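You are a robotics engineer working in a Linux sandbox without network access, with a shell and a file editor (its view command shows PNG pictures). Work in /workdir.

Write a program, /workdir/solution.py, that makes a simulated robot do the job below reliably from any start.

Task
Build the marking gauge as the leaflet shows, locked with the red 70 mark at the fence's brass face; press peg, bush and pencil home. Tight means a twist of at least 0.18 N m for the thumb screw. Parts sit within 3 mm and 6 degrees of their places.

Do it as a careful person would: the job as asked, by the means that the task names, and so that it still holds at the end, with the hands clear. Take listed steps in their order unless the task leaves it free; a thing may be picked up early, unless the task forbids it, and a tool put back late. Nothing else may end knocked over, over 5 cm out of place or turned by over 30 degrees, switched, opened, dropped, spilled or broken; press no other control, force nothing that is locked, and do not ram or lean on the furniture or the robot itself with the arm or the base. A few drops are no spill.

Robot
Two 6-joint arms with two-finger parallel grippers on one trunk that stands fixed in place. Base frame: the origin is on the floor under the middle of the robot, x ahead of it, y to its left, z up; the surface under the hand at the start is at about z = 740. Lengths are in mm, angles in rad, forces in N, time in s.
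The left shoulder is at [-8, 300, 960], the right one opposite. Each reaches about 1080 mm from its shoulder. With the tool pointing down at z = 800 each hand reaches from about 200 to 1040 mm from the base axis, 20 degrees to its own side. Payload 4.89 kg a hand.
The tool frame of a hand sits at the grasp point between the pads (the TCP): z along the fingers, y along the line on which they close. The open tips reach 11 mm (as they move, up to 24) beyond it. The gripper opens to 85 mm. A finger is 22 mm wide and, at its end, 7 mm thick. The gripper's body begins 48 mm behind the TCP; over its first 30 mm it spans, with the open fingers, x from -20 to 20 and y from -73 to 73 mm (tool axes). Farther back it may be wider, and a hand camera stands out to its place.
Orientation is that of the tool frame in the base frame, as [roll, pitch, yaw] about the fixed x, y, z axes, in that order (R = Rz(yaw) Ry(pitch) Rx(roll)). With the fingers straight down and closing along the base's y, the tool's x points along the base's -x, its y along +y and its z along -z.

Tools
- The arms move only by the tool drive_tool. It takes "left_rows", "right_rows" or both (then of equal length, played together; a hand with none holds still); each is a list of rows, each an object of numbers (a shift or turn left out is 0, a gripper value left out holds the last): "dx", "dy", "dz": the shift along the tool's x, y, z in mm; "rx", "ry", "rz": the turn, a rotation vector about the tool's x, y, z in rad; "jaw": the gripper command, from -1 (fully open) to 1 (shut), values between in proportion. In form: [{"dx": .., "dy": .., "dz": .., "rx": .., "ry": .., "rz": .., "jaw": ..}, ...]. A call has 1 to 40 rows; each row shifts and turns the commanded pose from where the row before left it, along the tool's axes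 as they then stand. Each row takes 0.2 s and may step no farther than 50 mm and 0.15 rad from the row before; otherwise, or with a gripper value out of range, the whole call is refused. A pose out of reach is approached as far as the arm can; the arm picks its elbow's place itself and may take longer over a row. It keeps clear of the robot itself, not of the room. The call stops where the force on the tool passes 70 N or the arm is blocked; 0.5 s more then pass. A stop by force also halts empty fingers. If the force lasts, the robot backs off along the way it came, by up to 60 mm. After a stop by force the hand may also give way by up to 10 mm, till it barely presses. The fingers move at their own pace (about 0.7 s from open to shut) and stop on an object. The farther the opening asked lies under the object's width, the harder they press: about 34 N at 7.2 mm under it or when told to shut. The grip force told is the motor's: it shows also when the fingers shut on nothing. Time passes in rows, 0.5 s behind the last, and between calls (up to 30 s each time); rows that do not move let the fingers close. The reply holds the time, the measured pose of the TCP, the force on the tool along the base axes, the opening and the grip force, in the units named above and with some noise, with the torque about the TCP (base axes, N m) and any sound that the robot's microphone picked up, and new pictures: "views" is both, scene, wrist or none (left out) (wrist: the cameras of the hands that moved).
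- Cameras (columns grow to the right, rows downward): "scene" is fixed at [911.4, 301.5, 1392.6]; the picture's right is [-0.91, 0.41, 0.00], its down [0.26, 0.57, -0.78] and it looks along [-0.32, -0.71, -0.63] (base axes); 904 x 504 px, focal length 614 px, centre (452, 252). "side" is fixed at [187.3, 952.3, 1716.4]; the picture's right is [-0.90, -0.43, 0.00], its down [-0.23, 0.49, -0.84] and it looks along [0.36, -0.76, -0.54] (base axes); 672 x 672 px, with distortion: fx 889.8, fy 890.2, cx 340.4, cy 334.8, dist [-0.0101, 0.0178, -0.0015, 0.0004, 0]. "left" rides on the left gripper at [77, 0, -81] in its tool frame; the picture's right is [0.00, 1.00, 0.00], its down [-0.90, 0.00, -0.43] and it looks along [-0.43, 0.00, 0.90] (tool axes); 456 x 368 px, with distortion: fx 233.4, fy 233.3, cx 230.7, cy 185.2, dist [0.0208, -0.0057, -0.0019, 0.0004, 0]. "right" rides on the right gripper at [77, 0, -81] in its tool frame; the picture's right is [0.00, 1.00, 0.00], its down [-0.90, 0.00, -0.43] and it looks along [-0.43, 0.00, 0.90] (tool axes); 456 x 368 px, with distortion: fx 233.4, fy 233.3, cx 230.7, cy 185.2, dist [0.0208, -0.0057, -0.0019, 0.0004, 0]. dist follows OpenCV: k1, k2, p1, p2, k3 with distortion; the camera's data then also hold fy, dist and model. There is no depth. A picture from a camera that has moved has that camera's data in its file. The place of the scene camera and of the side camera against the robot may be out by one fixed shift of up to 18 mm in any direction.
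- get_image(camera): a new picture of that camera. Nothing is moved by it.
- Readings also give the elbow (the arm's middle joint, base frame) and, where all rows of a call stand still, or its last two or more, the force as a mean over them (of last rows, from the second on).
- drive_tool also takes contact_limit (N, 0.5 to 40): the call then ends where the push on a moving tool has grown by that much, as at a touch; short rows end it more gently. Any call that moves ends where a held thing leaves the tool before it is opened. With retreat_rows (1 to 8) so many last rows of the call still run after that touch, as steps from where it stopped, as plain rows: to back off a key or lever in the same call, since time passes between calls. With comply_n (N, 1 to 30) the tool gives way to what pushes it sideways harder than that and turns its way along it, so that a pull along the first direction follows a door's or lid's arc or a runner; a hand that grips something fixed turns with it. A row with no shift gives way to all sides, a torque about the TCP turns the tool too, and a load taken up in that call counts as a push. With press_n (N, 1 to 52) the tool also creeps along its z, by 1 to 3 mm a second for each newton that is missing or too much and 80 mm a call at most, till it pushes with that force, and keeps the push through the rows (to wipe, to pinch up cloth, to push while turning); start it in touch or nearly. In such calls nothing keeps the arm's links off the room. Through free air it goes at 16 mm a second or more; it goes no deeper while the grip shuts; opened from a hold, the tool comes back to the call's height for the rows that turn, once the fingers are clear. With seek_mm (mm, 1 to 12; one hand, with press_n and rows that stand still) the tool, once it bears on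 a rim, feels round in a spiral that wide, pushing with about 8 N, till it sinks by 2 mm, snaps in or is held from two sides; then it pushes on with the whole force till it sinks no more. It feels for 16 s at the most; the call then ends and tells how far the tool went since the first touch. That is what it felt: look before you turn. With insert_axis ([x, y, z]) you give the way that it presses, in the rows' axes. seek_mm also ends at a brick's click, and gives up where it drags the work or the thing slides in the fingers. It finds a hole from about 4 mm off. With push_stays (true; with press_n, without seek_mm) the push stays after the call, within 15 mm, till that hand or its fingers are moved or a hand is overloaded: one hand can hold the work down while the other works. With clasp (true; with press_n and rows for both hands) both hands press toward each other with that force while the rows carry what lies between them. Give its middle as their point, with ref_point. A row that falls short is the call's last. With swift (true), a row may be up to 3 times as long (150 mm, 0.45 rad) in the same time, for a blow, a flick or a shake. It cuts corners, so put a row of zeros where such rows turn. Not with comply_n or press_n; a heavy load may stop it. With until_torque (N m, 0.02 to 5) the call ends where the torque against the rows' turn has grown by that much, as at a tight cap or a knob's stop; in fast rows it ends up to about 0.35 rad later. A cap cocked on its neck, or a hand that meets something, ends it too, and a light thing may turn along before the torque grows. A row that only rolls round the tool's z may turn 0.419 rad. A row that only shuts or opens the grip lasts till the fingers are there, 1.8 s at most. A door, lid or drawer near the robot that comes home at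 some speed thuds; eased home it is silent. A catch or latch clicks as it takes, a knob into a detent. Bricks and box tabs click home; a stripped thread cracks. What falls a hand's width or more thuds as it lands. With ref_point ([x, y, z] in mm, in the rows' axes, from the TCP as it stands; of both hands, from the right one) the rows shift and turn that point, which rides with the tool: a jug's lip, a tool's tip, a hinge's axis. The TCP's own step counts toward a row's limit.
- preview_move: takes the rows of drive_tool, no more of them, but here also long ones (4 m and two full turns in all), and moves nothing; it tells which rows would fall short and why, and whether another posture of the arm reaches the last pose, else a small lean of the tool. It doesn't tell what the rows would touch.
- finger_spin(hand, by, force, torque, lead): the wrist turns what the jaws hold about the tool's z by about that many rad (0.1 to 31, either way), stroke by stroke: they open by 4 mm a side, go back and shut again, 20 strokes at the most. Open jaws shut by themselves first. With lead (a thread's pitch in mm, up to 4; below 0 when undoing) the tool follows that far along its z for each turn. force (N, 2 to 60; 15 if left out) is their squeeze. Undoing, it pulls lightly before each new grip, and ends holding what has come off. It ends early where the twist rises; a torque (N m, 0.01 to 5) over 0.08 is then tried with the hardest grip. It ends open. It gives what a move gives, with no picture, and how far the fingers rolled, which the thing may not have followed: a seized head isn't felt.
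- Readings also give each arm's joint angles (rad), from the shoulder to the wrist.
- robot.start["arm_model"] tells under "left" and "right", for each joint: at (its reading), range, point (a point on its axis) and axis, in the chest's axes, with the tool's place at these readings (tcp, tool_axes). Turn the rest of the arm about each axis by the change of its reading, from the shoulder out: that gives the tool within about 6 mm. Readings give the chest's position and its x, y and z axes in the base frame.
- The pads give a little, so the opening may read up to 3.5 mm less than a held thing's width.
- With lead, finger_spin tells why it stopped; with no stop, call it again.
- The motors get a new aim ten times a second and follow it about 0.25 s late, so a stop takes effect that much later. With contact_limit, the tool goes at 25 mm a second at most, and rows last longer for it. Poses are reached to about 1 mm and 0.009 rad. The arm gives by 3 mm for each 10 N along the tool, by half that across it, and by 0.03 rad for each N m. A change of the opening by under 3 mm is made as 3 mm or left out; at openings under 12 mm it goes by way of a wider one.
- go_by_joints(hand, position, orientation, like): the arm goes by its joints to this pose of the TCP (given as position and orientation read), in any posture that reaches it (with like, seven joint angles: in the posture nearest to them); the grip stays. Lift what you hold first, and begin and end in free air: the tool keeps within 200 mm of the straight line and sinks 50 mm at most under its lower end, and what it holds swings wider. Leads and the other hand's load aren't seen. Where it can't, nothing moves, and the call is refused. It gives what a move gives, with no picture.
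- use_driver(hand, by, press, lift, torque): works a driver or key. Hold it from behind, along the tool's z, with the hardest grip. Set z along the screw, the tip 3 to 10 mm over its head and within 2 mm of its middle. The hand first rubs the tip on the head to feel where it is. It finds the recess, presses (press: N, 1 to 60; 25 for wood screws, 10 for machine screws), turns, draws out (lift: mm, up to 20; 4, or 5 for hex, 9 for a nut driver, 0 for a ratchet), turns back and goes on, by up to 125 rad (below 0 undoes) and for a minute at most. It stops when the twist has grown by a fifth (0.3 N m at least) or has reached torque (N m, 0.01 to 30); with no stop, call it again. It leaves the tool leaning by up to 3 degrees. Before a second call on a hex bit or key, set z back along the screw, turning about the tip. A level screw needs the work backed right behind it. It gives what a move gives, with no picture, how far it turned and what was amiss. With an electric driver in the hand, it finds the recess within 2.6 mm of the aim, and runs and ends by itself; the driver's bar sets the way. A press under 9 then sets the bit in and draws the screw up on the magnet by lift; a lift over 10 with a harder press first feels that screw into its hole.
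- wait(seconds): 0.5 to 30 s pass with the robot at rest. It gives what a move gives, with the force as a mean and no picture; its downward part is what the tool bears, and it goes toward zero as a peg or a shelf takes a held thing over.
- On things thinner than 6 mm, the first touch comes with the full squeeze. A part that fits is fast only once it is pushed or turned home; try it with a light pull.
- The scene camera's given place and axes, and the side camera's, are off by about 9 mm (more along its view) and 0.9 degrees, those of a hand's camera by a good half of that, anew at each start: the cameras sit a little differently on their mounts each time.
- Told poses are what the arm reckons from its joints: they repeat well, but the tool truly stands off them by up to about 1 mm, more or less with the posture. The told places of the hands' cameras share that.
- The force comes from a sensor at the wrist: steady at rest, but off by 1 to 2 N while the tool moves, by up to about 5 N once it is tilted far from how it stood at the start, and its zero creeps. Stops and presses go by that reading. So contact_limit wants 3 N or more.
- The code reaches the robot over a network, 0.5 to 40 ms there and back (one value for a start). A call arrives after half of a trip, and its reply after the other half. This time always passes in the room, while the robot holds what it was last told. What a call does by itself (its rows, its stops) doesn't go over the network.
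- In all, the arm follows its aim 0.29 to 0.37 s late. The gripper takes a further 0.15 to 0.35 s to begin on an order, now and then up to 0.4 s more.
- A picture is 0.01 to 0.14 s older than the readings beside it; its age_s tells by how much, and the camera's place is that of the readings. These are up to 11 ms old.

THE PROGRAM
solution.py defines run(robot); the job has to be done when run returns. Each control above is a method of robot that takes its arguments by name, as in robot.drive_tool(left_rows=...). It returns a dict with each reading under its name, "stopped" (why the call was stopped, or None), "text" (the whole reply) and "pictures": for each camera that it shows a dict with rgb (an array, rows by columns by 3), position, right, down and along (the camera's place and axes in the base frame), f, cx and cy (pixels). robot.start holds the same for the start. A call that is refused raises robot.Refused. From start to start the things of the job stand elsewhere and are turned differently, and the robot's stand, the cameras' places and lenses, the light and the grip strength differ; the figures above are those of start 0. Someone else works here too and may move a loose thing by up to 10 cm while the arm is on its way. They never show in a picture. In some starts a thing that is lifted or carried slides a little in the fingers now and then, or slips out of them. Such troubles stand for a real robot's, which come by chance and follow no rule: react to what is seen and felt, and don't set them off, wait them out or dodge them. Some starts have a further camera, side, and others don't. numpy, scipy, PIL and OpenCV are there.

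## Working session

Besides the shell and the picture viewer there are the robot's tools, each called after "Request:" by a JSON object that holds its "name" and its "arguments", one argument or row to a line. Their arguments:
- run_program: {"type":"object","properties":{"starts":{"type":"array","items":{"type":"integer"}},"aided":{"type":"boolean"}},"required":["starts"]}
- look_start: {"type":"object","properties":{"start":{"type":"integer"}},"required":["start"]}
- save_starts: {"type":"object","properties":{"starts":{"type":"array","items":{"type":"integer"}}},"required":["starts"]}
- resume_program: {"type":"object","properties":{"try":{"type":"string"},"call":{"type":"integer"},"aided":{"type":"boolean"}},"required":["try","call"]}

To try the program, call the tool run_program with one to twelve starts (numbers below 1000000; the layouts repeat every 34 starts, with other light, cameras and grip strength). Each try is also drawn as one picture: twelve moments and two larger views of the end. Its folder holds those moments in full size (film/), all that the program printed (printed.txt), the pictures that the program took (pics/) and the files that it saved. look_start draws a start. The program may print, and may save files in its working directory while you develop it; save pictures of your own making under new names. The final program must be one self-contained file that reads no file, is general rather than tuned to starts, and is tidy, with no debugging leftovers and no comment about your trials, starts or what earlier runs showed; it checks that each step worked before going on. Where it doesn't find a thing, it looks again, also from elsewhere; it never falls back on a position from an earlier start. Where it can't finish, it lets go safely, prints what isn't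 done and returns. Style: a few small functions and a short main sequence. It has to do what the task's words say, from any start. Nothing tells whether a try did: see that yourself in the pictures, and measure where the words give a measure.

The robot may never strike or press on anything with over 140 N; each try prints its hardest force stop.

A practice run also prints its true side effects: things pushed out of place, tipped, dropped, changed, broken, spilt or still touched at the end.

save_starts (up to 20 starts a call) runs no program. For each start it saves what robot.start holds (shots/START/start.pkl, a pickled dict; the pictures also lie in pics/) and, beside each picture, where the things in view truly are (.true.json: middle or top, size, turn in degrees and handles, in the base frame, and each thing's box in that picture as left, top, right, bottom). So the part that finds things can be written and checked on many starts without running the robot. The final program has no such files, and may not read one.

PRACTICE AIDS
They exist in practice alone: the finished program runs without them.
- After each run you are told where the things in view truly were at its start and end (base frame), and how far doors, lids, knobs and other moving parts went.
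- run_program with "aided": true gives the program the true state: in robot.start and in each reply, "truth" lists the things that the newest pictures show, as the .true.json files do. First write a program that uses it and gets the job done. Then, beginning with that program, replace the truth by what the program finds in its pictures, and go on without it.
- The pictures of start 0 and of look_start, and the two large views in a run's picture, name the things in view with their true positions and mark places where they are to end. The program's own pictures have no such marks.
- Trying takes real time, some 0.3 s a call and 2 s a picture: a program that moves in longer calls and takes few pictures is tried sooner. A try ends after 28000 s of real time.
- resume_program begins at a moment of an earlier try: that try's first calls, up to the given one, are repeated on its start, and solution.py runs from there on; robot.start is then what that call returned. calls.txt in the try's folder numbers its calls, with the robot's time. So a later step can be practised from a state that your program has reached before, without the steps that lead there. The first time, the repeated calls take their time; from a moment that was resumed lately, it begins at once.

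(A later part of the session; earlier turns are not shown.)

```bash
cd /workdir && cat solution.py | sed -n 1,520p
```

```text
"""Builds the marking gauge: fence, beam, thumb screw, stop peg, bush and pencil.

Lengths are in mm. Poses are 4 x 4 matrices in the robot's base frame. Everything is found with
the hand cameras, which are first calibrated on the grain of the bench.
"""
import functools
import itertools

import cv2
import numpy as np
from scipy.optimize import least_squares
from scipy.spatial import cKDTree
from scipy.spatial.distance import cdist
from scipy.spatial.transform import Rotation

X, Y, Z = np.eye(3)
DEG = np.pi / 180


class Trouble(Exception):
    """A step did not work; the state has to be looked at anew."""


# ---------------------------------------------------------------- geometry

def frame(place=(0, 0, 0), turn=(0, 0, 0)):
    """A pose from a place and a rotation vector or matrix."""
    pose, turn = np.eye(4), np.asarray(turn, float)
    pose[:3, :3] = turn if turn.ndim == 2 else cv2.Rodrigues(turn)[0]
    pose[:3, 3] = place
    return pose


def inv(pose):
    return np.linalg.inv(pose)


def carry(pose, points):
    return np.asarray(points, float) @ pose[:3, :3].T + pose[:3, 3]


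def unit(vector):
    return vector / max(np.linalg.norm(vector), 1e-9)


def rotvec(matrix):
    return Rotation.from_matrix(matrix[:3, :3]).as_rotvec()


def angle(a, b):
    return float(np.arccos(np.clip(unit(a) @ unit(b), -1, 1)))


def heading(vector):
    return float(np.arctan2(vector[1], vector[0]))


def shifted(pose, by):
    return frame(by) @ pose


def turned(pose, turn, about):
    """The pose turned by a rotation vector about a point."""
    return frame(about, turn) @ frame(-np.asarray(about, float)) @ pose


def swing(a, b):
    """The shortest turn that takes direction a to b."""
    return unit(np.cross(a, b)) * angle(a, b)


def down(place=(0, 0, 0), yaw=0, pitch=0):
    """A tool pose that closes level. At yaw 0 its camera is on the robot's side; with a positive
    pitch the fingers point away from the camera's side."""
    return frame(place, Z * yaw) @ frame(turn=Y * (np.pi - pitch))


def box(xs, ys, zs):
    return np.array(list(itertools.product(xs, ys, zs)), float)


def rod(radius, zs, x=0, y=0):
    around = np.linspace(0, 2 * np.pi, 24, endpoint=False)
    return np.array([(x + radius * np.cos(a), y + radius * np.sin(a), z) for z in zs for a in around])


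HALF_TURN = frame(turn=Z * np.pi)


# ---------------------------------------------------------------- the parts

class Shape:
    """solids: convex bodies. marks: (outline, colour, side it is seen from or None); the shorter that
    side's vector, the more squarely it has to be faced. seeds: (colour, point, area in mm2) of a patch by which
    the part is first spotted, and the stances in which it then may rest, before any turn about the vertical.
    grips: (point, closing axis or None for any radial one, width)."""

    def __init__(self, solids, marks, seeds, grips=()):
        self.solids, self.marks, self.seeds, self.grips = solids, marks, seeds, grips
        self.points = np.vstack(solids)
        self.round = len(solids[0]) > 8
        self.bounds = [(solid.min(0), solid.max(0)) for solid in solids]
        steps = [[np.linspace(a, b, 2 + int((b - a) / 12)) for a, b in zip(*bound)] for bound in self.bounds]
        self.skin = np.vstack([rod(xs[-1], zs)[::3] if self.round else box(xs, ys, zs) for xs, ys, zs in steps])

    def distance(self, pose, points):
        local, found = (points - pose[:3, 3]) @ pose[:3, :3], []
        for low, high in self.bounds:
            over = np.maximum(low - local, local - high)
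            if self.round:
                over[:, :2] = np.c_[np.hypot(local[:, 0], local[:, 1]) - high[0], over[:, 2] * 0 - 99]
            found.append(np.linalg.norm(np.maximum(over, 0), axis=1) + np.minimum(over.max(1), 0))
        return np.min(found, 0)


def leaning(*degrees, axis=Y):
    return [frame(turn=axis * lean * DEG) for lean in degrees]


def turned_shape(rods, colour, stances, grips, marks=()):
    """A round part: z runs from its tip to its head, and its origin is where it seats."""
    solids = [rod(radius, zs) for radius, zs in rods]
    area = sum(2 * radius * (zs[1] - zs[0]) for radius, zs in rods)
    middle = sum(radius * (zs[1] ** 2 - zs[0] ** 2) for radius, zs in rods) / area
    marks = [(solid, colour, None) for solid in solids] + list(marks)
    return Shape(solids, marks, [(colour, Z * middle, area, stances)], grips)


HOLES = {'peg': 0, 'pencil': 42, 'bush': 84, 'screw': 126}   # along the holder
HOLDER_HEIGHT = 36
BEAM_HOLE, MARK, FACE = 85, 15, 15   # along the beam from its middle; brass face from the fence's
BEAM_TOP, FENCE_TOP = 9.5, 28        # above their middles
SEATS = {'fence': (0, 0, .8), 'screw': (0, 0, 37.5), 'peg': (-BEAM_HOLE, 0, BEAM_TOP),
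         'bush': (BEAM_HOLE, 0, BEAM_TOP), 'pencil': (BEAM_HOLE, 0, 11)}   # in the beam's frame
LOOSE = {'screw': 4}                 # how high over its seat a part stands that is only set in

SHAPES = {
    'fence': Shape(
        [box((-15, 15), (-32.5, 32.5), (-28, 28))],
        [(np.vstack([box((-15, 15), (-32.5, 32.5), (-27, 19)), box((-15, 15), (-30, 30), (-28, 25)),
                     box((-15, 15), (-24, 24), (28,))]), 'walnut', None),
         (rod(7.3, (28,)), 'brass', Z * .6), (rod(4.1, (28,)), 'dark', Z * .6),
         (box((-15,), (-11.3, 11.3), (-10.6, 9)), 'dark', -X / 4),
         (box((15,), (15, 27), (-25, 22)), 'brass', X), (box((15,), (-27, -15), (-25, 22)), 'brass', X)],
        [('walnut', (0, 0, 0), 2800, leaning(0, 90))],
        [((0, 0, 10), Y, 65), ((0, 0, 19), X, 30), ((0, 20, 10), X, 30), ((0, -20, 10), X, 30)]),
    'beam': Shape(
        [box((-100, 100), (-11, 11), (-BEAM_TOP, BEAM_TOP))],
        [mark for side in (1, -1) for mark in (
            (box((-100, 100), (-11, 11), [BEAM_TOP * side]), 'pale', Z * side * .4),
            (rod(7.5, [BEAM_TOP * side], BEAM_HOLE), 'dark', Z * side),
            (rod(4, [BEAM_TOP * side], -BEAM_HOLE), 'dark', Z * side),
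            (box((-100, 100), [11 * side], (-BEAM_TOP, BEAM_TOP)), 'beech', Y * side / 4))],
        [('dark', (BEAM_HOLE, 0, BEAM_TOP), 180, leaning(0)), ('walnut', (0, 0, 0), 4400, leaning(90, axis=X))],
        [((x, 0, 0), *across) for across in ((Y, 22), (Z, 19)) for x in (0, 30, -30, 60, -60, 85, -85)]),
    'holder': Shape(
        [box((-20, 20), (-18, 144), (-HOLDER_HEIGHT, 0)), box((-16, 16), (-35, 161), (-HOLDER_HEIGHT, -33))],
        [(box((-20, 20), (-18, 144), (0,)), 'pale', Z),
         (rod(7, (0, 14)), 'black', None), (rod(5, (0, 52), 0, HOLES['pencil']), 'red', None),
         (rod(8, (0,), 0, HOLES['bush']), 'dark', Z), (rod(4.4, (0,), 0, HOLES['screw']), 'dark', Z)],
        [('dark', (0, HOLES['bush'], 0), 200, leaning(0))]),
    'screw': turned_shape([(13, (0, 12)), (3.7, (-28, 0))], 'brass', leaning(90, 71.6, 180, 0),
                          [((0, 0, 6), None, 26), ((0, 0, -8), Z, 40), ((0, 0, -17), None, 7.5)]),
    'bush': turned_shape([(10.3, (0, 11)), (7.5, (-18, 0))], 'steel', leaning(80.4, 180, 0),
                         [((0, 0, 5.5), None, 21), ((0, 0, -3.5), Z, 29), ((0, 0, -14), None, 15)],
                         [(rod(5.4, (11,)), 'dark', Z), (rod(3, (-18,)), 'dark', -Z)]),
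    'peg': turned_shape([(7, (0, 14)), (4, (-16, 0))], 'black', leaning(90, 180, 0),
                        [((0, 0, 9), None, 14), ((0, 0, -1), Z, 30), ((0, 0, -10), None, 8)]),
    'pencil': Shape(
        [rod(5, (-32, 52))],
        [(rod(5, (-11, 52)), 'red', None), (np.vstack([rod(5, (-11,)), rod(1.3, (-27,))]), 'pale', None),
         (rod(1.2, (-27, -32)), 'dark', None)],
        [('red', Z * 20, 630, leaning(90))], [((0, 0, 42), None, 10), ((0, 0, 20), None, 10)]),
}


# ---------------------------------------------------------------- seeing

class View:
    """A picture of a hand camera, with its colours taken relative to the bench's."""

    def __init__(self, picture, tcp, mount, wood=None, hands=()):
        axes = np.array([picture['right'], picture['down'], picture['along']]).T
        self.told = frame(tcp, Rotation.from_matrix(axes).as_matrix())
        self.pose = self.told @ mount
        self.lens = np.array([[picture['f'], 0, picture['cx'] - .5],
                              [0, picture.get('fy', picture['f']), picture['cy'] - .5], [0, 0, 1]])
        self.dist = np.array(picture.get('dist', np.zeros(5)), float)
        self.log = np.log(cv2.GaussianBlur(picture['rgb'].astype(np.float32), (0, 0), .6) + 8)
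        self.wood = np.median(self.log[:240], axis=(0, 1)) if wood is None else wood
        self.colours = colour_maps(self.log - self.wood.astype(np.float32))
        self.free = np.ones(self.log.shape[:2], np.float32)
        for ball in hands:
            depth = self.depth(ball[:3])
            if depth > ball[3] + 10:
                cv2.circle(self.free, self.project(ball[:3]).round().astype(int).tolist(),
                           int(1.1 * picture['f'] * ball[3] / depth + 1), 0, -1)

    def depth(self, points):
        return (points - self.pose[:3, 3]) @ self.pose[:3, 2]

    def project(self, points):
        local = (np.asarray(points, float) - self.pose[:3, 3]) @ self.pose[:3, :3]
        x, y = (np.clip(local[..., i] / np.maximum(local[..., 2], 1), -2, 2) for i in (0, 1))
        k1, k2, p1, p2, k3 = self.dist
        r = x * x + y * y
        grow = 1 + r * (k1 + r * (k2 + r * k3))
        bent = np.stack([x * grow + 2 * p1 * x * y + p2 * (r + 2 * x * x),
                         y * grow + 2 * p2 * x * y + p1 * (r + 2 * y * y)], -1)
        return bent * np.diag(self.lens)[:2] + self.lens[:2, 2]

    def rays(self, pixels):
        flat = cv2.undistortPoints(np.reshape(pixels, (-1, 1, 2)).astype(float), self.lens, self.dist)
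        return np.c_[flat[:, 0], np.ones(len(flat))]


def colour_maps(log):
    """For each colour a map that rises by about 1 from the bench to that colour."""
    light, red, yellow = log.mean(2), log[..., 0] - log[..., 1], log[..., 1] - log[..., 2]
    grey = np.tanh(np.maximum(-(red + yellow), 0) / .16)
    glare = np.clip(-red / .1, 0, 1) * np.clip(light / .15 - 1, 0, 1) * np.clip(1.5 + yellow / .15, 0, 1)
    return {'walnut': np.clip(red / .12, 0, 1) * .8 + np.clip((-light - .5) / .8, 0, 1),
            'brass': np.maximum(np.clip(yellow / .6, 0, 1), glare),
            'red': np.clip((red - np.maximum(yellow, 0) / 2) / .55, 0, 1), 'steel': grey,
            'black': np.maximum(-light - .2, 0) / .6 + grey * .3,
            'dark': -light / .6, 'pale': light / .3, 'beech': np.clip(red / .06, 0, 1) * light / .3,
            'foreign': np.hypot(red / .1, yellow / .13)}


def sample(image, pixels):
    pixels = np.asarray(pixels, np.float32).reshape(len(pixels), -1, 2)
    return cv2.remap(image, pixels[..., 0], pixels[..., 1], cv2.INTER_LINEAR)


def on_level(camera, rays, z):
    """Where rays of a camera meet the level plane at height z."""
    along = rays @ camera[:3, :3].T
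    return camera[:3, 3] + along * ((z - camera[2, 3]) / along[:, 2:])


def level_grid(xs, ys, z, step=1):
    x, y = np.meshgrid(np.arange(*xs, step), np.arange(*ys, step), indexing='ij')
    return np.stack([x, y, np.full(x.shape, z)], -1)


def grain_matches(a, b, grid, reach, half=20):
    """Patches of the bench that two views both show: their rays in each, and weights."""
    maps, seen = [], np.ones(grid.shape[:2], bool)
    for view in (a, b):
        pixels = view.project(grid)
        light = sample(view.colours['pale'], pixels)
        maps.append(cv2.GaussianBlur(light, (0, 0), 1) - cv2.GaussianBlur(light, (0, 0), 4))
        seen &= cv2.erode(sample(view.free, pixels), np.ones((9, 9))) > .5
    found, edge = [], half + reach
    for i, j in itertools.product(*(range(edge, n - edge, 30) for n in seen.shape)):
        patch = np.s_[i - half:i + half + 1, j - half:j + half + 1]
        if not seen[patch].all():
            continue
        likeness = cv2.matchTemplate(maps[1][i - edge:i + edge + 1, j - edge:j + edge + 1],
                                     maps[0][patch], cv2.TM_CCOEFF_NORMED)
        u, v = np.unravel_index(likeness.argmax(), likeness.shape)
        if likeness[u, v] < .7 or min(u, v) == 0 or max(u, v) == 2 * reach:
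            continue
        s = likeness[u - 1:u + 2, v - 1:v + 2].astype(float)
        twist = (s[0, 2] + s[2, 0] - s[0, 0] - s[2, 2]) / 4
        sharp = np.array([[2 * s[1, 1] - s[0, 1] - s[2, 1], twist], [twist, 2 * s[1, 1] - s[1, 0] - s[1, 2]]])
        if np.linalg.eigvalsh(sharp)[0] > 1e-3:
            peak = np.linalg.solve(2 * sharp, [s[2, 1] - s[0, 1], s[1, 2] - s[1, 0]]) + (u, v) - reach
            found.append((grid[i, j], grid[i, j] + (*peak, 0), np.linalg.cholesky(5 * sharp).T))
    if found:
        here, there, weights = map(np.array, zip(*found))
        return a, a.rays(a.project(here)), b, b.rays(b.project(there)), weights


def fit_mount(views, mount, xs, ys, top):
    """The camera's mount and the bench's height at which all views agree about the grain."""
    def misses(guess):
        mount, top = frame(guess[:3], guess[3:6]), guess[6]
        return np.concatenate([
            np.einsum('nij,nj->ni', weights, (on_level(a.told @ mount, from_a, top)
                                              - on_level(b.told @ mount, from_b, top))[:, :2]).ravel()
            for a, from_a, b, from_b, weights in pairs])

    guess = np.r_[mount[:3, 3], rotvec(mount), top]
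    for reach, slack in ((18, 1), (6, .3), (3, .2)):
        grid = level_grid(xs, ys, guess[6])
        pairs = [pair for a, b in itertools.combinations(views, 2) if (pair := grain_matches(a, b, grid, reach))]
        if len(pairs) < len(views):
            raise Trouble('too little of the bench is seen to calibrate a camera')
        guess = least_squares(misses, guess, loss='cauchy', f_scale=slack, x_scale=[1] * 3 + [.005] * 3 + [1]).x
        for view in views:
            view.pose = view.told @ frame(guess[:3], guess[3:6])
    if np.median(np.abs(misses(guess))) > .4:
        raise Trouble('the views of the bench do not agree')
    return frame(guess[:3], guess[3:6]), guess[6]


def hull(pixels):
    """The corners' numbers, and the sides' lengths and outward normals."""
    order = cv2.convexHull(pixels.astype(np.float32), returnPoints=False).ravel()
    sides = np.roll(pixels[order], -1, 0) - pixels[order]
    lengths = np.maximum(np.hypot(*sides.T), 1e-6)
    return order, lengths, sides[:, ::-1] * (1, -1) / lengths[:, None]


def within(pixels, corners, margin):
    order, _, normals = hull(corners)
    return ((pixels @ normals.T - (corners[order] * normals).sum(1)).max(1) < margin) & (len(order) > 2)


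def outlines(shape, pose, view, covers=()):
    """The marks' visible edges: colour, points in the part's frame, pixels and normals."""
    marks = [(points, colour, side, view.project(carry(pose, points))) for points, colour, side in shape.marks
             if side is None or unit(carry(inv(pose), view.pose[:3, 3]) - points.mean(0)) @ side > .2]
    for points, colour, side, corners in marks:
        order, lengths, normals = hull(corners)
        ends = np.cumsum(lengths)
        count = int(np.clip(ends[-1] / 3, 12, 90))
        along = (np.arange(count) + .5) * ends[-1] / count
        index = np.searchsorted(ends, along)
        back = ((ends[index] - along) / lengths[index])[:, None]
        spots = points[order[index]] * back + points[np.roll(order, -1)[index]] * (1 - back)
        pixels, normals = view.project(carry(pose, spots)), normals[index]
        keep = np.minimum(*(sample(view.free, pixels + normals * out)[:, 0] for out in (0, 2))) > .9
        for other in marks:
            if side is None and other[1:3] == (colour, None) and other[0] is not points:
                keep &= ~within(pixels, other[3], 1.5)
        for other, place in covers:
            sight = np.linspace(carry(pose, spots), view.pose[:3, 3], 40)[1:24]
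            keep &= other.distance(place, sight.reshape(-1, 3)).reshape(23, -1).min(0) > 1
        if keep.any():
            yield colour, spots[keep], pixels[keep], normals[keep]


def likeness(shape, pose, views, covers=()):
    """From 0 to 1: how much of the part's outline the views show at this pose."""
    total, weight = 0, 1
    for view in views:
        for colour, _, pixels, normals in outlines(shape, pose, view, covers):
            insets = np.array([[1.8], [4]] if colour == 'steel' else [[1.8]])   # steel flanks mirror the bench
            inner = sample(view.colours[colour], pixels[:, None] - normals[:, None] * insets)
            outer = sample(view.colours[colour], pixels + normals * 1.8)
            total += np.clip((inner - outer) / .5, -.3, 1).mean() * len(pixels) ** .5
            weight += len(pixels) ** .5
    return total / weight


def fit(shape, pose, views, slack, axes=np.eye(4), reaches=(6, 4, 3, 2, 2), covers=()):
    """Moves the pose till its edges lie on those in the views. slack: how far it is likely to be
    off along (mm) and about (degrees) the given axes."""
    slack, axes = np.multiply(slack, [1] * 3 + [DEG] * 3), axes[:3, :3]
    moved = np.zeros(6)
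    for reach in reaches:
        normal, pull = np.diag(slack ** -2.), -moved / slack ** 2
        steps = np.arange(-reach, reach + .1, .5)
        for view in views:
            for colour, spots, pixels, normals in outlines(shape, pose, view, covers):
                line = pixels[:, None] + normals[:, None] * steps[:, None]
                fall = (sample(view.colours[colour], line - normals[:, None] * .75)
                        - sample(view.colours[colour], line + normals[:, None] * .75))
                fall = np.maximum(fall, 0) * (sample(view.free, line) > .9) + 1e-6
                best = (np.minimum(fall, .6) + .1 * fall) * np.exp(-.5 * (steps / reach) ** 2)
                near = fall ** 3 * (np.abs(steps - steps[best.argmax(1), None]) < 1.6)
                miss = (near * steps).sum(1) / near.sum(1)
                weight = np.minimum(fall.max(1) / .3, 1) ** 2 / (1 + (miss / (.35 * reach)) ** 2)
                points = carry(pose, spots)
                ways = [*axes.T, *(np.cross(axis, points - pose[:3, 3]) for axis in axes.T)]
                slope = np.array([((view.project(points + way * 1e-3) - pixels) * normals).sum(1) * 1e3
                                  for way in ways])
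                normal += slope * weight @ slope.T
                pull += slope * weight @ miss
        step = np.linalg.solve(normal, pull)
        moved += step
        pose = shifted(turned(pose, axes @ step[3:], pose[:3, 3]), axes @ step[:3])
    return pose


ON_BENCH = (10, 10, .02, .02, .02, 20)
NEARBY = (4, 4, .02, .02, .02, 5)


def resting(name, pose, top):
    """The pose raised or lowered till the part touches the bench."""
    return shifted(pose, Z * (top - carry(pose, SHAPES[name].points)[:, 2].min()))


def patches(view, colour, area, top):
    """Rays to patches of this colour and about this size, with the way they stretch."""
    strength = view.colours[colour]
    if colour in ('dark', 'black'):
        strength = cv2.morphologyEx(strength, cv2.MORPH_TOPHAT, np.ones((35, 35))) * .6
    mask = cv2.morphologyEx((strength * view.free > .55).astype(np.uint8), cv2.MORPH_OPEN, np.ones((3, 3)))
    count, labels, stats, middles = cv2.connectedComponentsWithStats(mask)
    for i in range(1, count):
        ray = view.rays(middles[i])
        depth = view.depth(on_level(view.pose, ray, top + 15)[0])
        if 0 < depth < 450 and .25 < stats[i, 4] * (depth / view.lens[0, 0]) ** 2 / area < 2.5:
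            spread = on_level(view.pose, view.rays(np.argwhere(labels == i)[:, ::-1]), top + 15)
            yield ray, heading(np.linalg.eigh(np.cov(spread[:, :2].T))[1][:, 1])


def nearest(views, place, count):
    """The nearest views that have this place in plain sight."""
    showing = [view for view in views if view.depth(place) > 0
               and sample(view.free, view.project(place + box((-8, 8), (-8, 8), [0]))).min() > .9]
    return sorted(showing, key=lambda view: np.linalg.norm(view.pose[:3, 3] - place))[:count]


def guesses(name, seed, view, ray, stretch, top):
    """Poses that put a seed of the part on this ray. A mere hole does not tell which way the part lies."""
    shape, (colour, point, _, stances) = SHAPES[name], seed
    turns = np.linspace(0, 2 * np.pi, 120 if colour == 'dark' else 8, endpoint=False)
    for stance, turn in itertools.product(stances, turns):
        pose = resting(name, frame(turn=Z * (stretch + turn)) @ stance, top)
        pose = shifted(pose, on_level(view.pose, ray, carry(pose, point)[2])[0] - carry(pose, point))
        if colour == 'dark':
            yield pose
        elif turn == 0 or not shape.round or abs(pose[2, 2]) < .9:
            yield fit(shape, pose, [view], ON_BENCH, reaches=(6, 4) if shape.round else (18, 12, 6, 4))


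def search(name, views, top, trust=lambda place: 1, covers=()):
    """The pose that explains the views best, and its likeness, weighted by the trust in its place."""
    shape, tried = SHAPES[name], []
    for view, seed in itertools.product(views, shape.seeds):
        for ray, stretch in patches(view, seed[0], seed[2], top):
            place = on_level(view.pose, ray, top + 15)[0]
            if (weight := trust(place)) and view in nearest(views, place, 3):
                scored = [(weight * likeness(shape, pose, [view]), weight, pose, view)
                          for pose in guesses(name, seed, view, ray, stretch, top)]
                tried += sorted(scored, key=lambda guess: -guess[0])[:3]
    best = None, 0
    for _, weight, pose, view in sorted(tried, key=lambda guess: -guess[0])[:12]:
        near = nearest(views, pose[:3, 3], 3) or [view]
        pose = fit(shape, pose, near, ON_BENCH, reaches=(7, 5, 4, 3, 2), covers=covers)
        best = max(best, (pose, weight * likeness(shape, pose, near, covers)), key=lambda found: found[1])
    return best


def brass_lead(fence, views):
    """Above 0 if the views show the brass strips on the side where this pose of the fence has them."""
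    lead = 0
    for view, side in itertools.product(views, (1, -1)):
        facing = unit(carry(inv(fence), view.pose[:3, 3]) - side * FACE * X)[0] * side
        pixels = view.project(carry(fence, box([side * FACE], (-23, -19, 19, 23), (-15, -5, 5, 15))))
        if facing > .15 and sample(view.free, pixels).min() > .9:
            lead += side * facing * (np.median(sample(view.colours['brass'], pixels)) - .25)
    return lead


def shows_underside(beam, views):
    """Whether the face that is taken for the scale is the beam's plain one, which is redder."""
    face = carry(beam, box(np.arange(-60, 61, 3), (-5, 0, 5), [BEAM_TOP]))
    tints = [sample(view.colours['walnut'], pixels)[sample(view.free, pixels) > .9]
             for view in views for pixels in [view.project(face)] if beam[2, 2] > .7]
    return sum(map(len, tints)) > 30 and np.median(np.concatenate(tints)) > .28


def righted(name, pose, views, doubt=0):
    """The pose itself, unless the views show a wooden part the other way round or the other way up."""
    shape = SHAPES[name]
    if not shape.round:
        other = pose @ turned(frame(), Z * np.pi, shape.points.mean(0))
        if name == 'fence':
            lead = brass_lead(pose, views)
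        else:
            lead = likeness(shape, pose, views) - likeness(shape, other, views)
        pose = other if lead < -doubt else pose
    return pose @ frame(turn=X * np.pi) if name == 'beam' and shows_underside(pose, views) else pose


def mark_error(view, beam):
    """How far the red mark has gone past the fence's brass face. If it is hidden, at least 1.5."""
    def peak(profile):
        weights = np.maximum(profile - profile.max() / 2, 0) * (np.abs(xs - xs[profile.argmax()]) < 2)
        return xs @ weights / weights.sum()

    xs = np.arange(MARK + 25, MARK - 20, -.2)
    pixels = view.project(carry(beam, box(xs, np.arange(-9, 10), [BEAM_TOP]))).reshape(len(xs), -1, 2)
    red, green = (np.exp(sample(view.log[..., i], pixels)) for i in (0, 1))
    face = peak(-np.gradient(np.log(np.percentile(red, 85, axis=1)))) + .8   # the view goes a little into the slot
    tint = red / np.median(red[:25]) - green / np.median(green[:25])
    tint = (tint[:, 1:6].mean(1) - tint[:, 11:].mean(1)) * (xs > face - 2)
    return face - peak(tint) if tint.max() > .07 else max(face - MARK - .5, 1.5)


def covered(views, grid):
    """Which points of a level grid the views show, but none as bare wood."""
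    seen = np.array([sample(view.free, view.project(grid)) > .9 for view in views])
    wood = np.array([sample(view.colours['foreign'], view.project(grid)) < 1 for view in views])
    return (seen.any(0) & ~(seen & wood).any(0)).astype(np.uint8)


def border(views, grid):
    """The line at which the bare bench ends along the grid's rows: a point on it, and its direction."""
    mask = cv2.morphologyEx(covered(views, grid), cv2.MORPH_OPEN, np.ones((3, 7)))
    points = grid[np.arange(len(grid)), mask.argmax(1)][mask.any(1)]
    lines = [(a, unit(b - a)) for a, b in itertools.combinations(points[::5], 2)]
    votes = [(np.abs(np.cross(points - point, way)[:, 2]) < 2).sum() for point, way in lines]
    if max(votes, default=0) < len(grid) / 3:
        raise Trouble('the edge of the free bench is not seen')
    return lines[np.argmax(votes)]


# ---------------------------------------------------------------- the arms

def tip(gap):
    """How far the fingertips reach beyond the TCP."""
    return np.sqrt(55.5 ** 2 - (gap / 2 - 6.3) ** 2) - 31.4


def balls(xs, ys, zs, radius):
    points = box(xs, ys, zs)
    return np.c_[points, np.full(len(points), radius)]


@functools.cache
def hand_balls(gap):
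    """The hand as balls (x, y, z, radius) in the tool frame."""
    inner, end = gap / 2, tip(gap)
```

```bash
cd /workdir && cat solution.py | sed -n 520,960p
```

```text
    inner, end = gap / 2, tip(gap)
    knuckle, joint = np.array([inner + 19, end - 53]), np.array([51 + gap * .1, -62 - gap * .25])
    finger = np.vstack([
        balls(np.linspace(-7.5, 7.5, 4), [inner + 3.5], end - np.linspace(3.5, 36, 7), 3.7),
        balls(np.linspace(-5, 5, 3), [inner + 7], end - np.linspace(11, 41, 6), 5.7),
        balls((-9, 0, 9), [inner + 6], [end - 49], 8), balls((-9, 9), [inner * .6 + 7], [end * .6 - 60], 10),
        *(balls((-8, 8), [y], [z], 12) for y, z in np.linspace(knuckle, joint, 4))])
    return np.vstack([finger, finger * (1, -1, 1, 1), balls([0], (-18, 0, 18), (-66, -80), 20),
                      balls([0], [0], np.arange(-112, -245, -26), 43), balls([-42], (-8, 8), (-88, -108), 17),
                      balls([80], [0], [-94], 22), balls([52], [0], [-108], 12)])


class Arm:
    UPPER, FORE, WRIST, HAND = 425, 392, 100, 242   # link lengths; HAND: from the wrist to the TCP
    SPIN = 2.95                                     # range of the last joint, less a margin

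    def __init__(self, robot, side):
        self.robot, self.side = robot, side
        self.base = np.add(robot.start['chest position'], robot.start['arm_model'][side]['point'][0])
        self.inward = 1 if side == 'right' else -1
        self.read(robot.start)
        self.aim, self.wood, self.top = self.pose, None, 740.
        self.load = {}   # the parts in the hand, with their poses in the tool frame
        self.other, self.snapped = None, False
        picture = robot.start['pictures'][side]
        self.mount = frame(np.array([picture['right'], picture['down'], picture['along']])
                           @ (picture['position'] - self.pose[:3, 3]))

    def read(self, reply):
        self.pose = frame(reply[self.side + '_position'],
                          Rotation.from_euler('xyz', reply[self.side + '_orientation']).as_matrix())
        self.gap = reply[self.side + '_finger_gap']
        self.force = np.array(reply[self.side + '_force'])
        self.torque = np.array(reply[self.side + '_wrist_torque'])
        return reply

    def wrist(self, place, along):
        """The wrist's middle, the way its link points and the normal of the arm's plane."""
        middle = place - self.HAND * along
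        out = middle - self.base
        turn = heading(out) - self.inward * np.arcsin(134 / max(np.hypot(*out[:2]), 135))
        normal = np.array([-np.sin(turn), np.cos(turn), 0])
        return middle, unit(np.cross(along, normal)), normal * self.inward

    def spin(self, tool):
        link = self.wrist(tool[:3, 3], tool[:3, 2])[1]
        return np.arctan2(link @ tool[:3, 1], -link @ tool[:3, 0])

    def links(self, tool):
        """The arm as balls when the tool is at this pose, and the share of its range that this takes."""
        middle, link, normal = self.wrist(tool[:3, 3], tool[:3, 2])
        end, shoulder = middle - self.WRIST * link, self.base + 134 * normal
        span = np.linalg.norm(end - shoulder)
        strain = max(215 / span, span / 808, abs(self.spin(tool)) / self.SPIN, abs(tool[:3, 2] @ normal) / .9)
        way, part = unit(end - shoulder), (self.UPPER ** 2 - self.FORE ** 2 + span ** 2) / (2 * span)
        elbow = shoulder + part * way + np.sqrt(max(self.UPPER ** 2 - part ** 2, 0)) * unit(Z - way[2] * way)
        tubes = [(middle + 20 * link, end, 45, 4), (end + 15 * normal, end - 147 * normal, 47, 5),
                 (end - 127 * normal, elbow - 127 * normal, 45, 6), (elbow, elbow - 135 * normal, 62, 3)]
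        return np.array([(*(a + (b - a) * i / (n - 1)), radius) for a, b, radius, n in tubes for i in range(n)]), strain

    def hand(self, tool=None, gap=None):
        body = hand_balls(round(self.gap if gap is None else gap))
        return np.c_[carry(self.pose if tool is None else tool, body[:, :3]), body[:, 3]]

    def line(self, start, end, step=45, turn=.13):
        """Poses on the way from start to end; the last joint turns evenly and so stays in its range."""
        first, last, tilt = self.spin(start), self.spin(end), swing(start[:3, 2], end[:3, 2])
        if np.linalg.norm(rotvec(inv(start) @ end)) < .3:
            last = first + (last - first + np.pi) % (2 * np.pi) - np.pi
        count = max(1, int(np.ceil(np.linalg.norm(end[:3, 3] - start[:3, 3]) / step)),
                    int(np.ceil(abs(last - first) / turn)))
        while True:
            poses = [start]
            for share in np.arange(1, count) / count:
                place = start[:3, 3] + share * (end[:3, 3] - start[:3, 3])
                along = frame(turn=tilt * share)[:3, :3] @ start[:3, 2]
                link = self.wrist(place, along)[1]
                poses.append(frame(place, np.array([-link, np.cross(link, along), along]).T)
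                             @ frame(turn=Z * (first + share * (last - first))))
            poses.append(end)
            if all(np.trace(a[:3, :3].T @ b[:3, :3]) > 1 + 2 * np.cos(turn * 1.05) for a, b in zip(poses, poses[1:])):
                return poses[1:]
            count += 1 + count // 6

    def drive(self, rows, **options):
        """Plays rows and tells why they were stopped, if they were."""
        reply = self.robot.drive_tool(**{self.side + '_rows': rows}, **options)
        stopped = self.other.read(self.read(reply))['stopped']
        self.snapped |= 'heard: snap' in reply['text']
        if stopped:
            self.aim, self.other.aim = self.pose, self.other.pose
        if self.load and (self.gap < 3 or 'left the tool' in (stopped or '')):
            self.gap = 0
            raise Trouble(f'the {[*self.load][0]} has slipped out of the fingers')
        return stopped

    def follow(self, poses, **options):
        steps = [inv(a) @ b for a, b in zip([self.aim] + poses, poses)]
        rows = [dict(zip(('dx', 'dy', 'dz', 'rx', 'ry', 'rz'), np.r_[step[:3, 3], rotvec(step)].round(6).tolist()))
                for step in steps]
        self.aim = poses[-1]
        for first in range(0, len(rows), 40):
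            if stopped := self.drive(rows[first:first + 40], **options):
                return stopped

    def move(self, *stations, step=45):
        """Goes through free air."""
        poses = [self.aim]
        for station in stations:
            poses += self.line(poses[-1], station, step) + [station]
        stopped = self.follow(poses[1:])
        if stopped or np.linalg.norm(self.pose[:3, 3] - self.aim[:3, 3]) > 12:
            self.aim = self.pose
            raise Trouble(f'the {self.side} arm did not get through: {stopped or "it fell short"}')

    def settle(self, target, point=(0, 0, 0), within=.5):
        """Corrects the pose till a point of the tool is where it should be."""
        for _ in range(4):
            miss, twist = carry(target, point) - carry(self.pose, point), rotvec(target @ inv(self.pose))
            if np.linalg.norm(miss) < within and np.linalg.norm(twist) < .009:
                break
            twist *= np.linalg.norm(twist) > .007
            self.move(shifted(turned(self.aim, twist, carry(self.aim, point)), miss))
        self.aim = target

    def feel(self, target, force=5, step=3):
        """Goes gently towards the target, and tells whether it touched something on the way."""
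        return bool(self.follow(self.line(self.aim, target, step), contact_limit=force))

    def seek(self, way):
        """Bearing lightly on a rim, feels round for the hole."""
        self.drive([{}] * 3, press_n=8, seek_mm=4, insert_axis=(way @ self.pose[:3, :3]).tolist())
        self.aim = self.pose

    def twist(self, by, step=.4, **options):
        """Turns about the tool's axis, and tells whether that was stopped."""
        count = int(abs(by) / step) + 1
        return bool(self.follow([self.aim @ frame(turn=Z * by * (i + 1) / count) for i in range(count)], **options))

    def grip(self, gap):
        self.drive([{'jaw': float(np.clip(1 - gap / 42.5, -1, 1))}])

    def ease(self):
        """Opens the fingers for a moment, so that what they hold comes to stand on its own."""
        self.grip(self.gap + 8)
        self.grip(0)

    def look(self):
        picture = self.robot.get_image(camera=self.side)['pictures'][self.side]
        hands = np.vstack([arm.hand() for arm in (self, self.other)])
        return View(picture, self.pose[:3, 3], self.mount, self.wood, hands)

    def calibrate(self, x, y, yaw):
        """Finds the camera's true mount and the bench's height from views of the bench around x, y."""
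        views = []
        for height, turn, pitch in ((200, -70, 0), (200, 70, 0), (130, 70, 0), (130, 0, 28), (130, 0, 0),
                                    (130, 0, -32), (130, -70, 0), (200, 0, 0)):
            self.move(down((x, y, self.top + height), yaw + turn * DEG, pitch * DEG))
            views.append(self.look())
        self.mount, self.top = fit_mount(views, self.mount, (x - 180, x + 180), (y - 200, y + 200), self.top)
        self.wood = np.median([view.wood for view in views], 0)
        return views


# ---------------------------------------------------------------- the bench

class Bench:
    """What is where, and how the hands get about between it."""
    LEAFLET_LEAN, CLUTTER_HEIGHT = 57 * DEG, 62
    LEFT_REST = (450, 300, 1050)

    def __init__(self, robot):
        self.robot = robot
        self.left, self.right = Arm(robot, 'left'), Arm(robot, 'right')
        self.left.other, self.right.other = self.right, self.left
        self.top = self.right.top
        self.parts = {}       # where the parts were last seen or left
        self.mounted = {}     # those that ride on the beam, with their heights over their seats
        self.lost = set()     # those that have to be looked for
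        self.tried = []       # the directions of the grips that have just missed
        self.planes = []      # wall and leaflet, as point and normal
        self.clutter = None   # the spots where other things stand

    def workplace(self):
        """Where the fence is to stand, with its brass face to the left."""
        return frame((self.parts['holder'][0, 3] - 330, -230, self.top + FENCE_TOP), Z * 90 * DEG)

    def seat(self, name, height=0):
        return self.pose('beam') @ frame(SEATS[name] + Z * height)

    def pose(self, name):
        if name in self.mounted:
            return self.seat(name, self.mounted[name])
        for arm in (self.left, self.right):
            if name in arm.load:
                return arm.pose @ arm.load[name]
        return self.parts[name]

    def covers(self, name):
        """The parts that may hide this one."""
        place = self.pose(name)[:3, 3] if name in self.parts else None
        return [(SHAPES[other], self.pose(other)) for other in self.parts if other != name
                and (place is None or SHAPES[other].distance(self.pose(other), place[None]) < 110)]

    def space(self, balls, without=()):
        """How much room these balls have to spare."""
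        points, radius = balls[:, :3], balls[:, 3]
        gaps = [] if 'bench' in without else [points[:, 2] - self.top - 1.5]
        gaps += [(points - point) @ normal - 2.5 - radius / 4 for point, normal in self.planes]
        gaps += [SHAPES[name].distance(self.pose(name), points) - 1.5 for name in self.parts if name not in without]
        if self.clutter:
            above = np.maximum(points[:, 2] - self.top - self.CLUTTER_HEIGHT, 0)
            gaps.append(np.hypot(self.clutter.query(points[:, :2], distance_upper_bound=100)[0], above) - 6)
        return (np.min(gaps, 0) - radius).min()

    def room(self, arm, tool, gap=None, load=None, without=(), limit=1):
        """How much room the arm and its load have to spare with the tool at this pose."""
        links, strain = arm.links(tool)
        if strain > limit:
            return -99
        body, other, without = np.vstack([arm.hand(tool, gap), links]), arm.other, (*arm.load, *without)
        beside = np.vstack([other.hand(), other.links(other.pose)[0]])
        rooms = [self.space(body, without),
                 (cdist(body[:, :3], beside[:, :3]) - body[:, 3:] - beside[:, 3]).min() - 24]
        for name, pose in (arm.load if load is None else load).items():
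            skin = carry(tool @ pose, SHAPES[name].skin)
            rooms.append(self.space(np.c_[skin, np.zeros(len(skin))], without))
        return min(rooms)

    def routes(self, arm, start, target):
        """Lists of stations between two poses, the lowest first. A load goes round things rather than over them."""
        x, y = self.parts['holder'][:2, 3]
        corners = box(np.r_[start[0, 3], x - np.arange(20, 400, 60)], y + np.arange(0, 480, 60), [0])
        corners = sorted(corners, key=lambda corner: cdist([corner], [start[:3, 3], target[:3, 3]]).sum())
        turns = [[start], [target], [start, target]] if arm.load else []
        detours = [[frame(corner, pose[:3, :3]) for pose in poses] for corner in corners for poses in turns]
        middle = down((x - 250, -230 * arm.inward, 0), arm.inward * 30 * DEG)
        yield []
        for ways in ([[], *detours], [[middle]]):
            for rise, way in itertools.product((0, 20, 45, 80, 120), ways):
                level = max(start[2, 3], target[2, 3]) + rise
                yield [shifted(pose, Z * (level - pose[2, 3])) for pose in (start, *way, target)]

    def go(self, arm, target):
        """Takes the tool to the target by the lowest free way. Only near its ends may that be as narrow as they are."""
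        def free(pose):
            near = [room - slack + np.linalg.norm((pose - end)[:2, 3]) / 10 for end, room in ends]
            return self.room(arm, pose, limit=limit) > min(wish, *near)

        start = arm.aim
        limit = max(1, arm.links(start)[1], arm.links(target)[1]) + .005
        ends = [(end, self.room(arm, end, limit=limit)) for end in (start, target)]
        for wish, slack in ((5 if arm.load else 12, 1), (3, 3)):
            for route in self.routes(arm, start, target):
                if all(free(pose) for a, b in zip([start, *route], [*route, target]) for pose in arm.line(a, b, 15)):
                    return arm.move(*route, target, step=22 if arm.load else 45)
        raise Trouble(f'no free way for the {arm.side} arm')

    def park(self, arm):
        self.go(arm, down(self.LEFT_REST if arm is self.left else (self.parts['holder'][0, 3] - 100, -380, 1000)))

    def explore(self):
        """Calibrates the cameras and finds the holder, the room's limits and all parts."""
        left, right = self.left, self.right
        self.parts, self.planes, self.clutter = {}, [], None
        left.move(down(self.LEFT_REST))
        right.move(down((560, -300, 1010)))
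        views = right.calibrate(560, -280, 0)
        self.top = left.top = right.top
        self.find_holder(views[-1:])
        views = self.scan()
        self.find_limits(views)
        self.park(right)
        x = self.parts['holder'][0, 3] - 270
        left.move(down((x, -100, 1000)))
        left.calibrate(x, -100, -30 * DEG)
        self.park(left)
        self.lost = {name for name in ('fence', 'beam', 'screw', 'bush') if not self.find(name, views)}

    def find_holder(self, views):
        for x, y in ((640, -330), (720, -400), (720, -240), (560, -400)):
            self.right.move(down((x, y, 1020)))
            views.append(self.right.look())
            holder, score = search('holder', views, self.top)
            if score > .5:
                self.parts['holder'] = righted('holder', holder, views)
                return
        raise Trouble('the holder is not found')

    def find_limits(self, views):
        """Measures the holder closely, and the wall, the leaflet and the other things around it."""
        holder = self.parts['holder']
        holder = fit(SHAPES['holder'], holder, nearest(views, carry(holder, Y * HOLES['bush']), 3), ON_BENCH)
        self.parts = {'holder': holder, **{name: holder @ frame(Y * HOLES[name]) for name in ('peg', 'pencil')}}
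        x, y = holder[:2, 3]
        point, way = border(views, level_grid((x - 280, x + 40), (y - 230, y - 50), self.top, 2)[:, ::-1])
        self.planes.append((point, np.cross(Z, way)))
        point, way = border(views, level_grid((x + 40, x + 200), (y + 40, y + 360), self.top, 2).swapaxes(0, 1))
        self.planes.append((point, np.cross(Z, way) * np.sin(self.LEAFLET_LEAN) + Z * np.cos(self.LEAFLET_LEAN)))
        grid = level_grid((x - 300, x + 100), (y + 475, y + 640), self.top, 3)
        self.clutter = cKDTree(grid[cv2.morphologyEx(covered(views, grid), cv2.MORPH_OPEN, np.ones((2, 2))) > 0, :2])

    def scan(self, places=None, aside=0):
        """Views from above. The places count from the holder, and by default cover the whole bench."""
        whole = [(dx, dy) for dx, way in ((-10, 1), (-190, -1), (-360, 1)) for dy in (80, 220, 360)[::way]]
        x, y, views = *self.parts['holder'][:2, 3], []
        for dx, dy in places or whole:
            tool = down((x + dx - aside, y + dy + aside, self.top + 190))
            if self.room(self.right, tool) > 10:
                self.go(self.right, tool)
                views.append(self.right.look())
        return views

    def recover(self, name):
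        """Looks for a lost part around its last place, and then everywhere."""
        x, y = (self.parts.get(name, self.parts['holder']) - self.parts['holder'])[:2, 3]
        around = [(min(x, -100) + dx, max(y, 130) + dy) for dx, dy in ((100, -50), (100, 50), (0, 50), (0, -50))]
        views = [self.right.look()] if self.tried else []   # the close view of a grip that has just missed
        for places, aside, enough in ((around, 0, .7), (None, 0, .62), (None, 70, .55)):
            views += self.scan(places, aside)
            if self.find(name, views, enough):
                return self.lost.discard(name)

    def trust(self, name, place):
        """How far a sighting of a part on the bench at this place is to be believed."""
        holder = self.parts['holder']
        x, y, _ = place - holder[:3, 3]
        beyond = y > 620 or any((place - point) @ normal < 0 for point, normal in self.planes)
        if beyond or SHAPES['holder'].distance(holder, place[None]) < 0:
            return 0
        return .68 if y > 470 and x > -240 and name != 'fence' else 1   # the other things hold look-alikes

    def find(self, name, views, enough=.62):
        """Searches the views for a part on the bench, on top of another thing, or in one of its holes."""
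        def on_top(place):
            return other.distance(pose, np.r_[place[:2], pose[2, 3]][None]) < 3

        shape, covers = SHAPES[name], [(SHAPES[other], self.pose(other)) for other in self.parts if other != name]
        found = [search(name, views, self.top, functools.partial(self.trust, name), covers)]
        for other, pose in covers:
            if shape.round and not other.round:
                found.append(search(name, views, carry(pose, other.points)[:, 2].max(), on_top, covers))
        holes = [self.parts['holder'] @ frame(Y * HOLES[name])] if name in ('peg', 'pencil') else []
        for pose in holes + ([self.seat(name, LOOSE.get(name, 0))] if self.mounted else []):
            if near := nearest(views, pose[:3, 3], 3):
                pose = fit(shape, pose, near, NEARBY, covers=covers)
                found.append((pose, likeness(shape, pose, near, covers)))
        pose, score = max(found, key=lambda option: option[1])
        if score > enough:
            self.parts[name] = righted(name, pose, views)
            if self.mounted and np.linalg.norm((pose - self.seat(name))[:3, 3]) < 9 and pose[2, 2] > .9:
                self.mounted[name] = LOOSE.get(name, 0)
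        return score > enough


# ---------------------------------------------------------------- taking and putting

OPEN = 14    # how much wider than a part the fingers open
HOVER = 60   # how far a hand stays back to look


def back(tool, by=HOVER):
    return tool @ frame(-Z * by)


def closings(shape, pose, axis):
    """The lines along which the fingers can close on a part; without an axis, the radial ones."""
    if axis is None and abs(pose[2, 2]) > .9:
        return rod(1, [0]) @ pose[:3, :3].T
    if axis is None:
        return np.outer((1, -1), unit(np.cross(Z, pose[:3, 2])))
    slants = (0, .15, -.15, .3, -.3) if shape.round else (0,)
    return [unit(pose[:3, :3] @ axis + Z * slant) * sign for sign in (1, -1) for slant in slants]


def grasps(shape, pose, grips):
    """Ways to hold a part: a cost, the tool's pose and the width."""
    shifts = [*itertools.product([0], (0, 3, 5, 7, 9)), *itertools.product((6, -6), (5, 7.5)), (8, 10), (-8, 10)]
    for rank, (point, axis, width) in enumerate(grips):
        ways = [(pitch ** 2 / 150 + abs(across) + short,
                 frame(turn=Y * pitch * DEG) @ frame((across, 0, 13 - tip(width) - short)))
                for pitch in np.arange(-60, 61, 7.5) for across, short in shifts]
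        for closing in closings(shape, pose, axis):
            along = unit(closing * closing[2] - Z)
            upright = frame(carry(pose, point), np.array([np.cross(closing, along), closing, along]).T)
            for cost, way in ways if abs(closing[2]) < .4 else ():
                tool = upright @ way
                yield cost + rank * 12 + 40 * abs(closing[2]) + 25 * max(-tool[2, 0], 0), tool, width


def graspable(bench, name, tool, width):
    """Whether the right hand can come in to this pose, close on the part and lift it."""
    arm, wide = bench.right, min(width + OPEN, 85)
    return (all(bench.room(arm, shifted(tool, Z * up), width, {}, (name,)) > 0 for up in (0, 25, 50))
            and all(bench.room(arm, back(tool, by), wide, {}) > by / 15 for by in (0, 15, 35, HOVER)))


def puttable(bench, name, goal, tool, width):
    """Whether the right hand can bring the part down to the goal, let go of it and leave."""
    wide = min(width + OPEN, 85)
    stages = [(tool, width, 0), (tool, wide, 0), (shifted(tool, Z * 45), width, 6),
              (back(tool, 25), wide, 0), (back(tool), wide, 4)]
    return all(bench.room(bench.right, pose, gap, {}, (name,)) > spare for pose, gap, spare in stages)


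def best_goal(bench, name, goals, hold, width, spin=0):
    """The goal to which the part is best brought with this hold."""
    ends = np.array(goals) @ hold
    fitting = np.flatnonzero((ends[:, 2, 2] < -.45) & (np.abs(ends[:, 2, 1]) < (.4 if SHAPES[name].round else 1)))
    for i in sorted(fitting, key=lambda i: abs(bench.right.spin(ends[i]) - spin / 3) + i / 100)[:30]:
        if puttable(bench, name, goals[i], ends[i], width):
            return goals[i]


def choose(bench, name, goals, grips=None):
    """The best hold (the tool's pose in the part's frame) with which the part gets to a goal, its
    width and that goal."""
    pose, options = bench.parts[name], []
    for cost, tool, width in grasps(SHAPES[name], pose, grips or SHAPES[name].grips) if goals else ():
        ends = np.array(goals) @ inv(pose) @ tool
        lean = np.arccos(np.clip(-ends[:, 2, 2].min(), -1, 1)) / DEG
        if lean < 63:
            misses = sum(tool[:3, 2] @ along > .97 for along in bench.tried)
            options.append((cost + lean ** 2 / 150 + misses // 2 * 40, tool, width))
    for _, tool, width in sorted(options, key=lambda option: option[0]):
        hold = inv(pose) @ tool
        if graspable(bench, name, tool, width):
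            goal = best_goal(bench, name, goals, hold, width, bench.right.spin(tool))
            if goal is not None:
                return hold, width, goal


def all_round(pose):
    """A round part's pose at any turn about its own axis."""
    return [pose @ frame(turn=Z * turn * 15 * DEG) for turn in range(24)]


def vacant(bench, name, pose, margin):
    skin = carry(pose, SHAPES[name].skin)
    return bench.space(np.c_[skin, [margin] * len(skin)], (name, 'bench')) > 0
```

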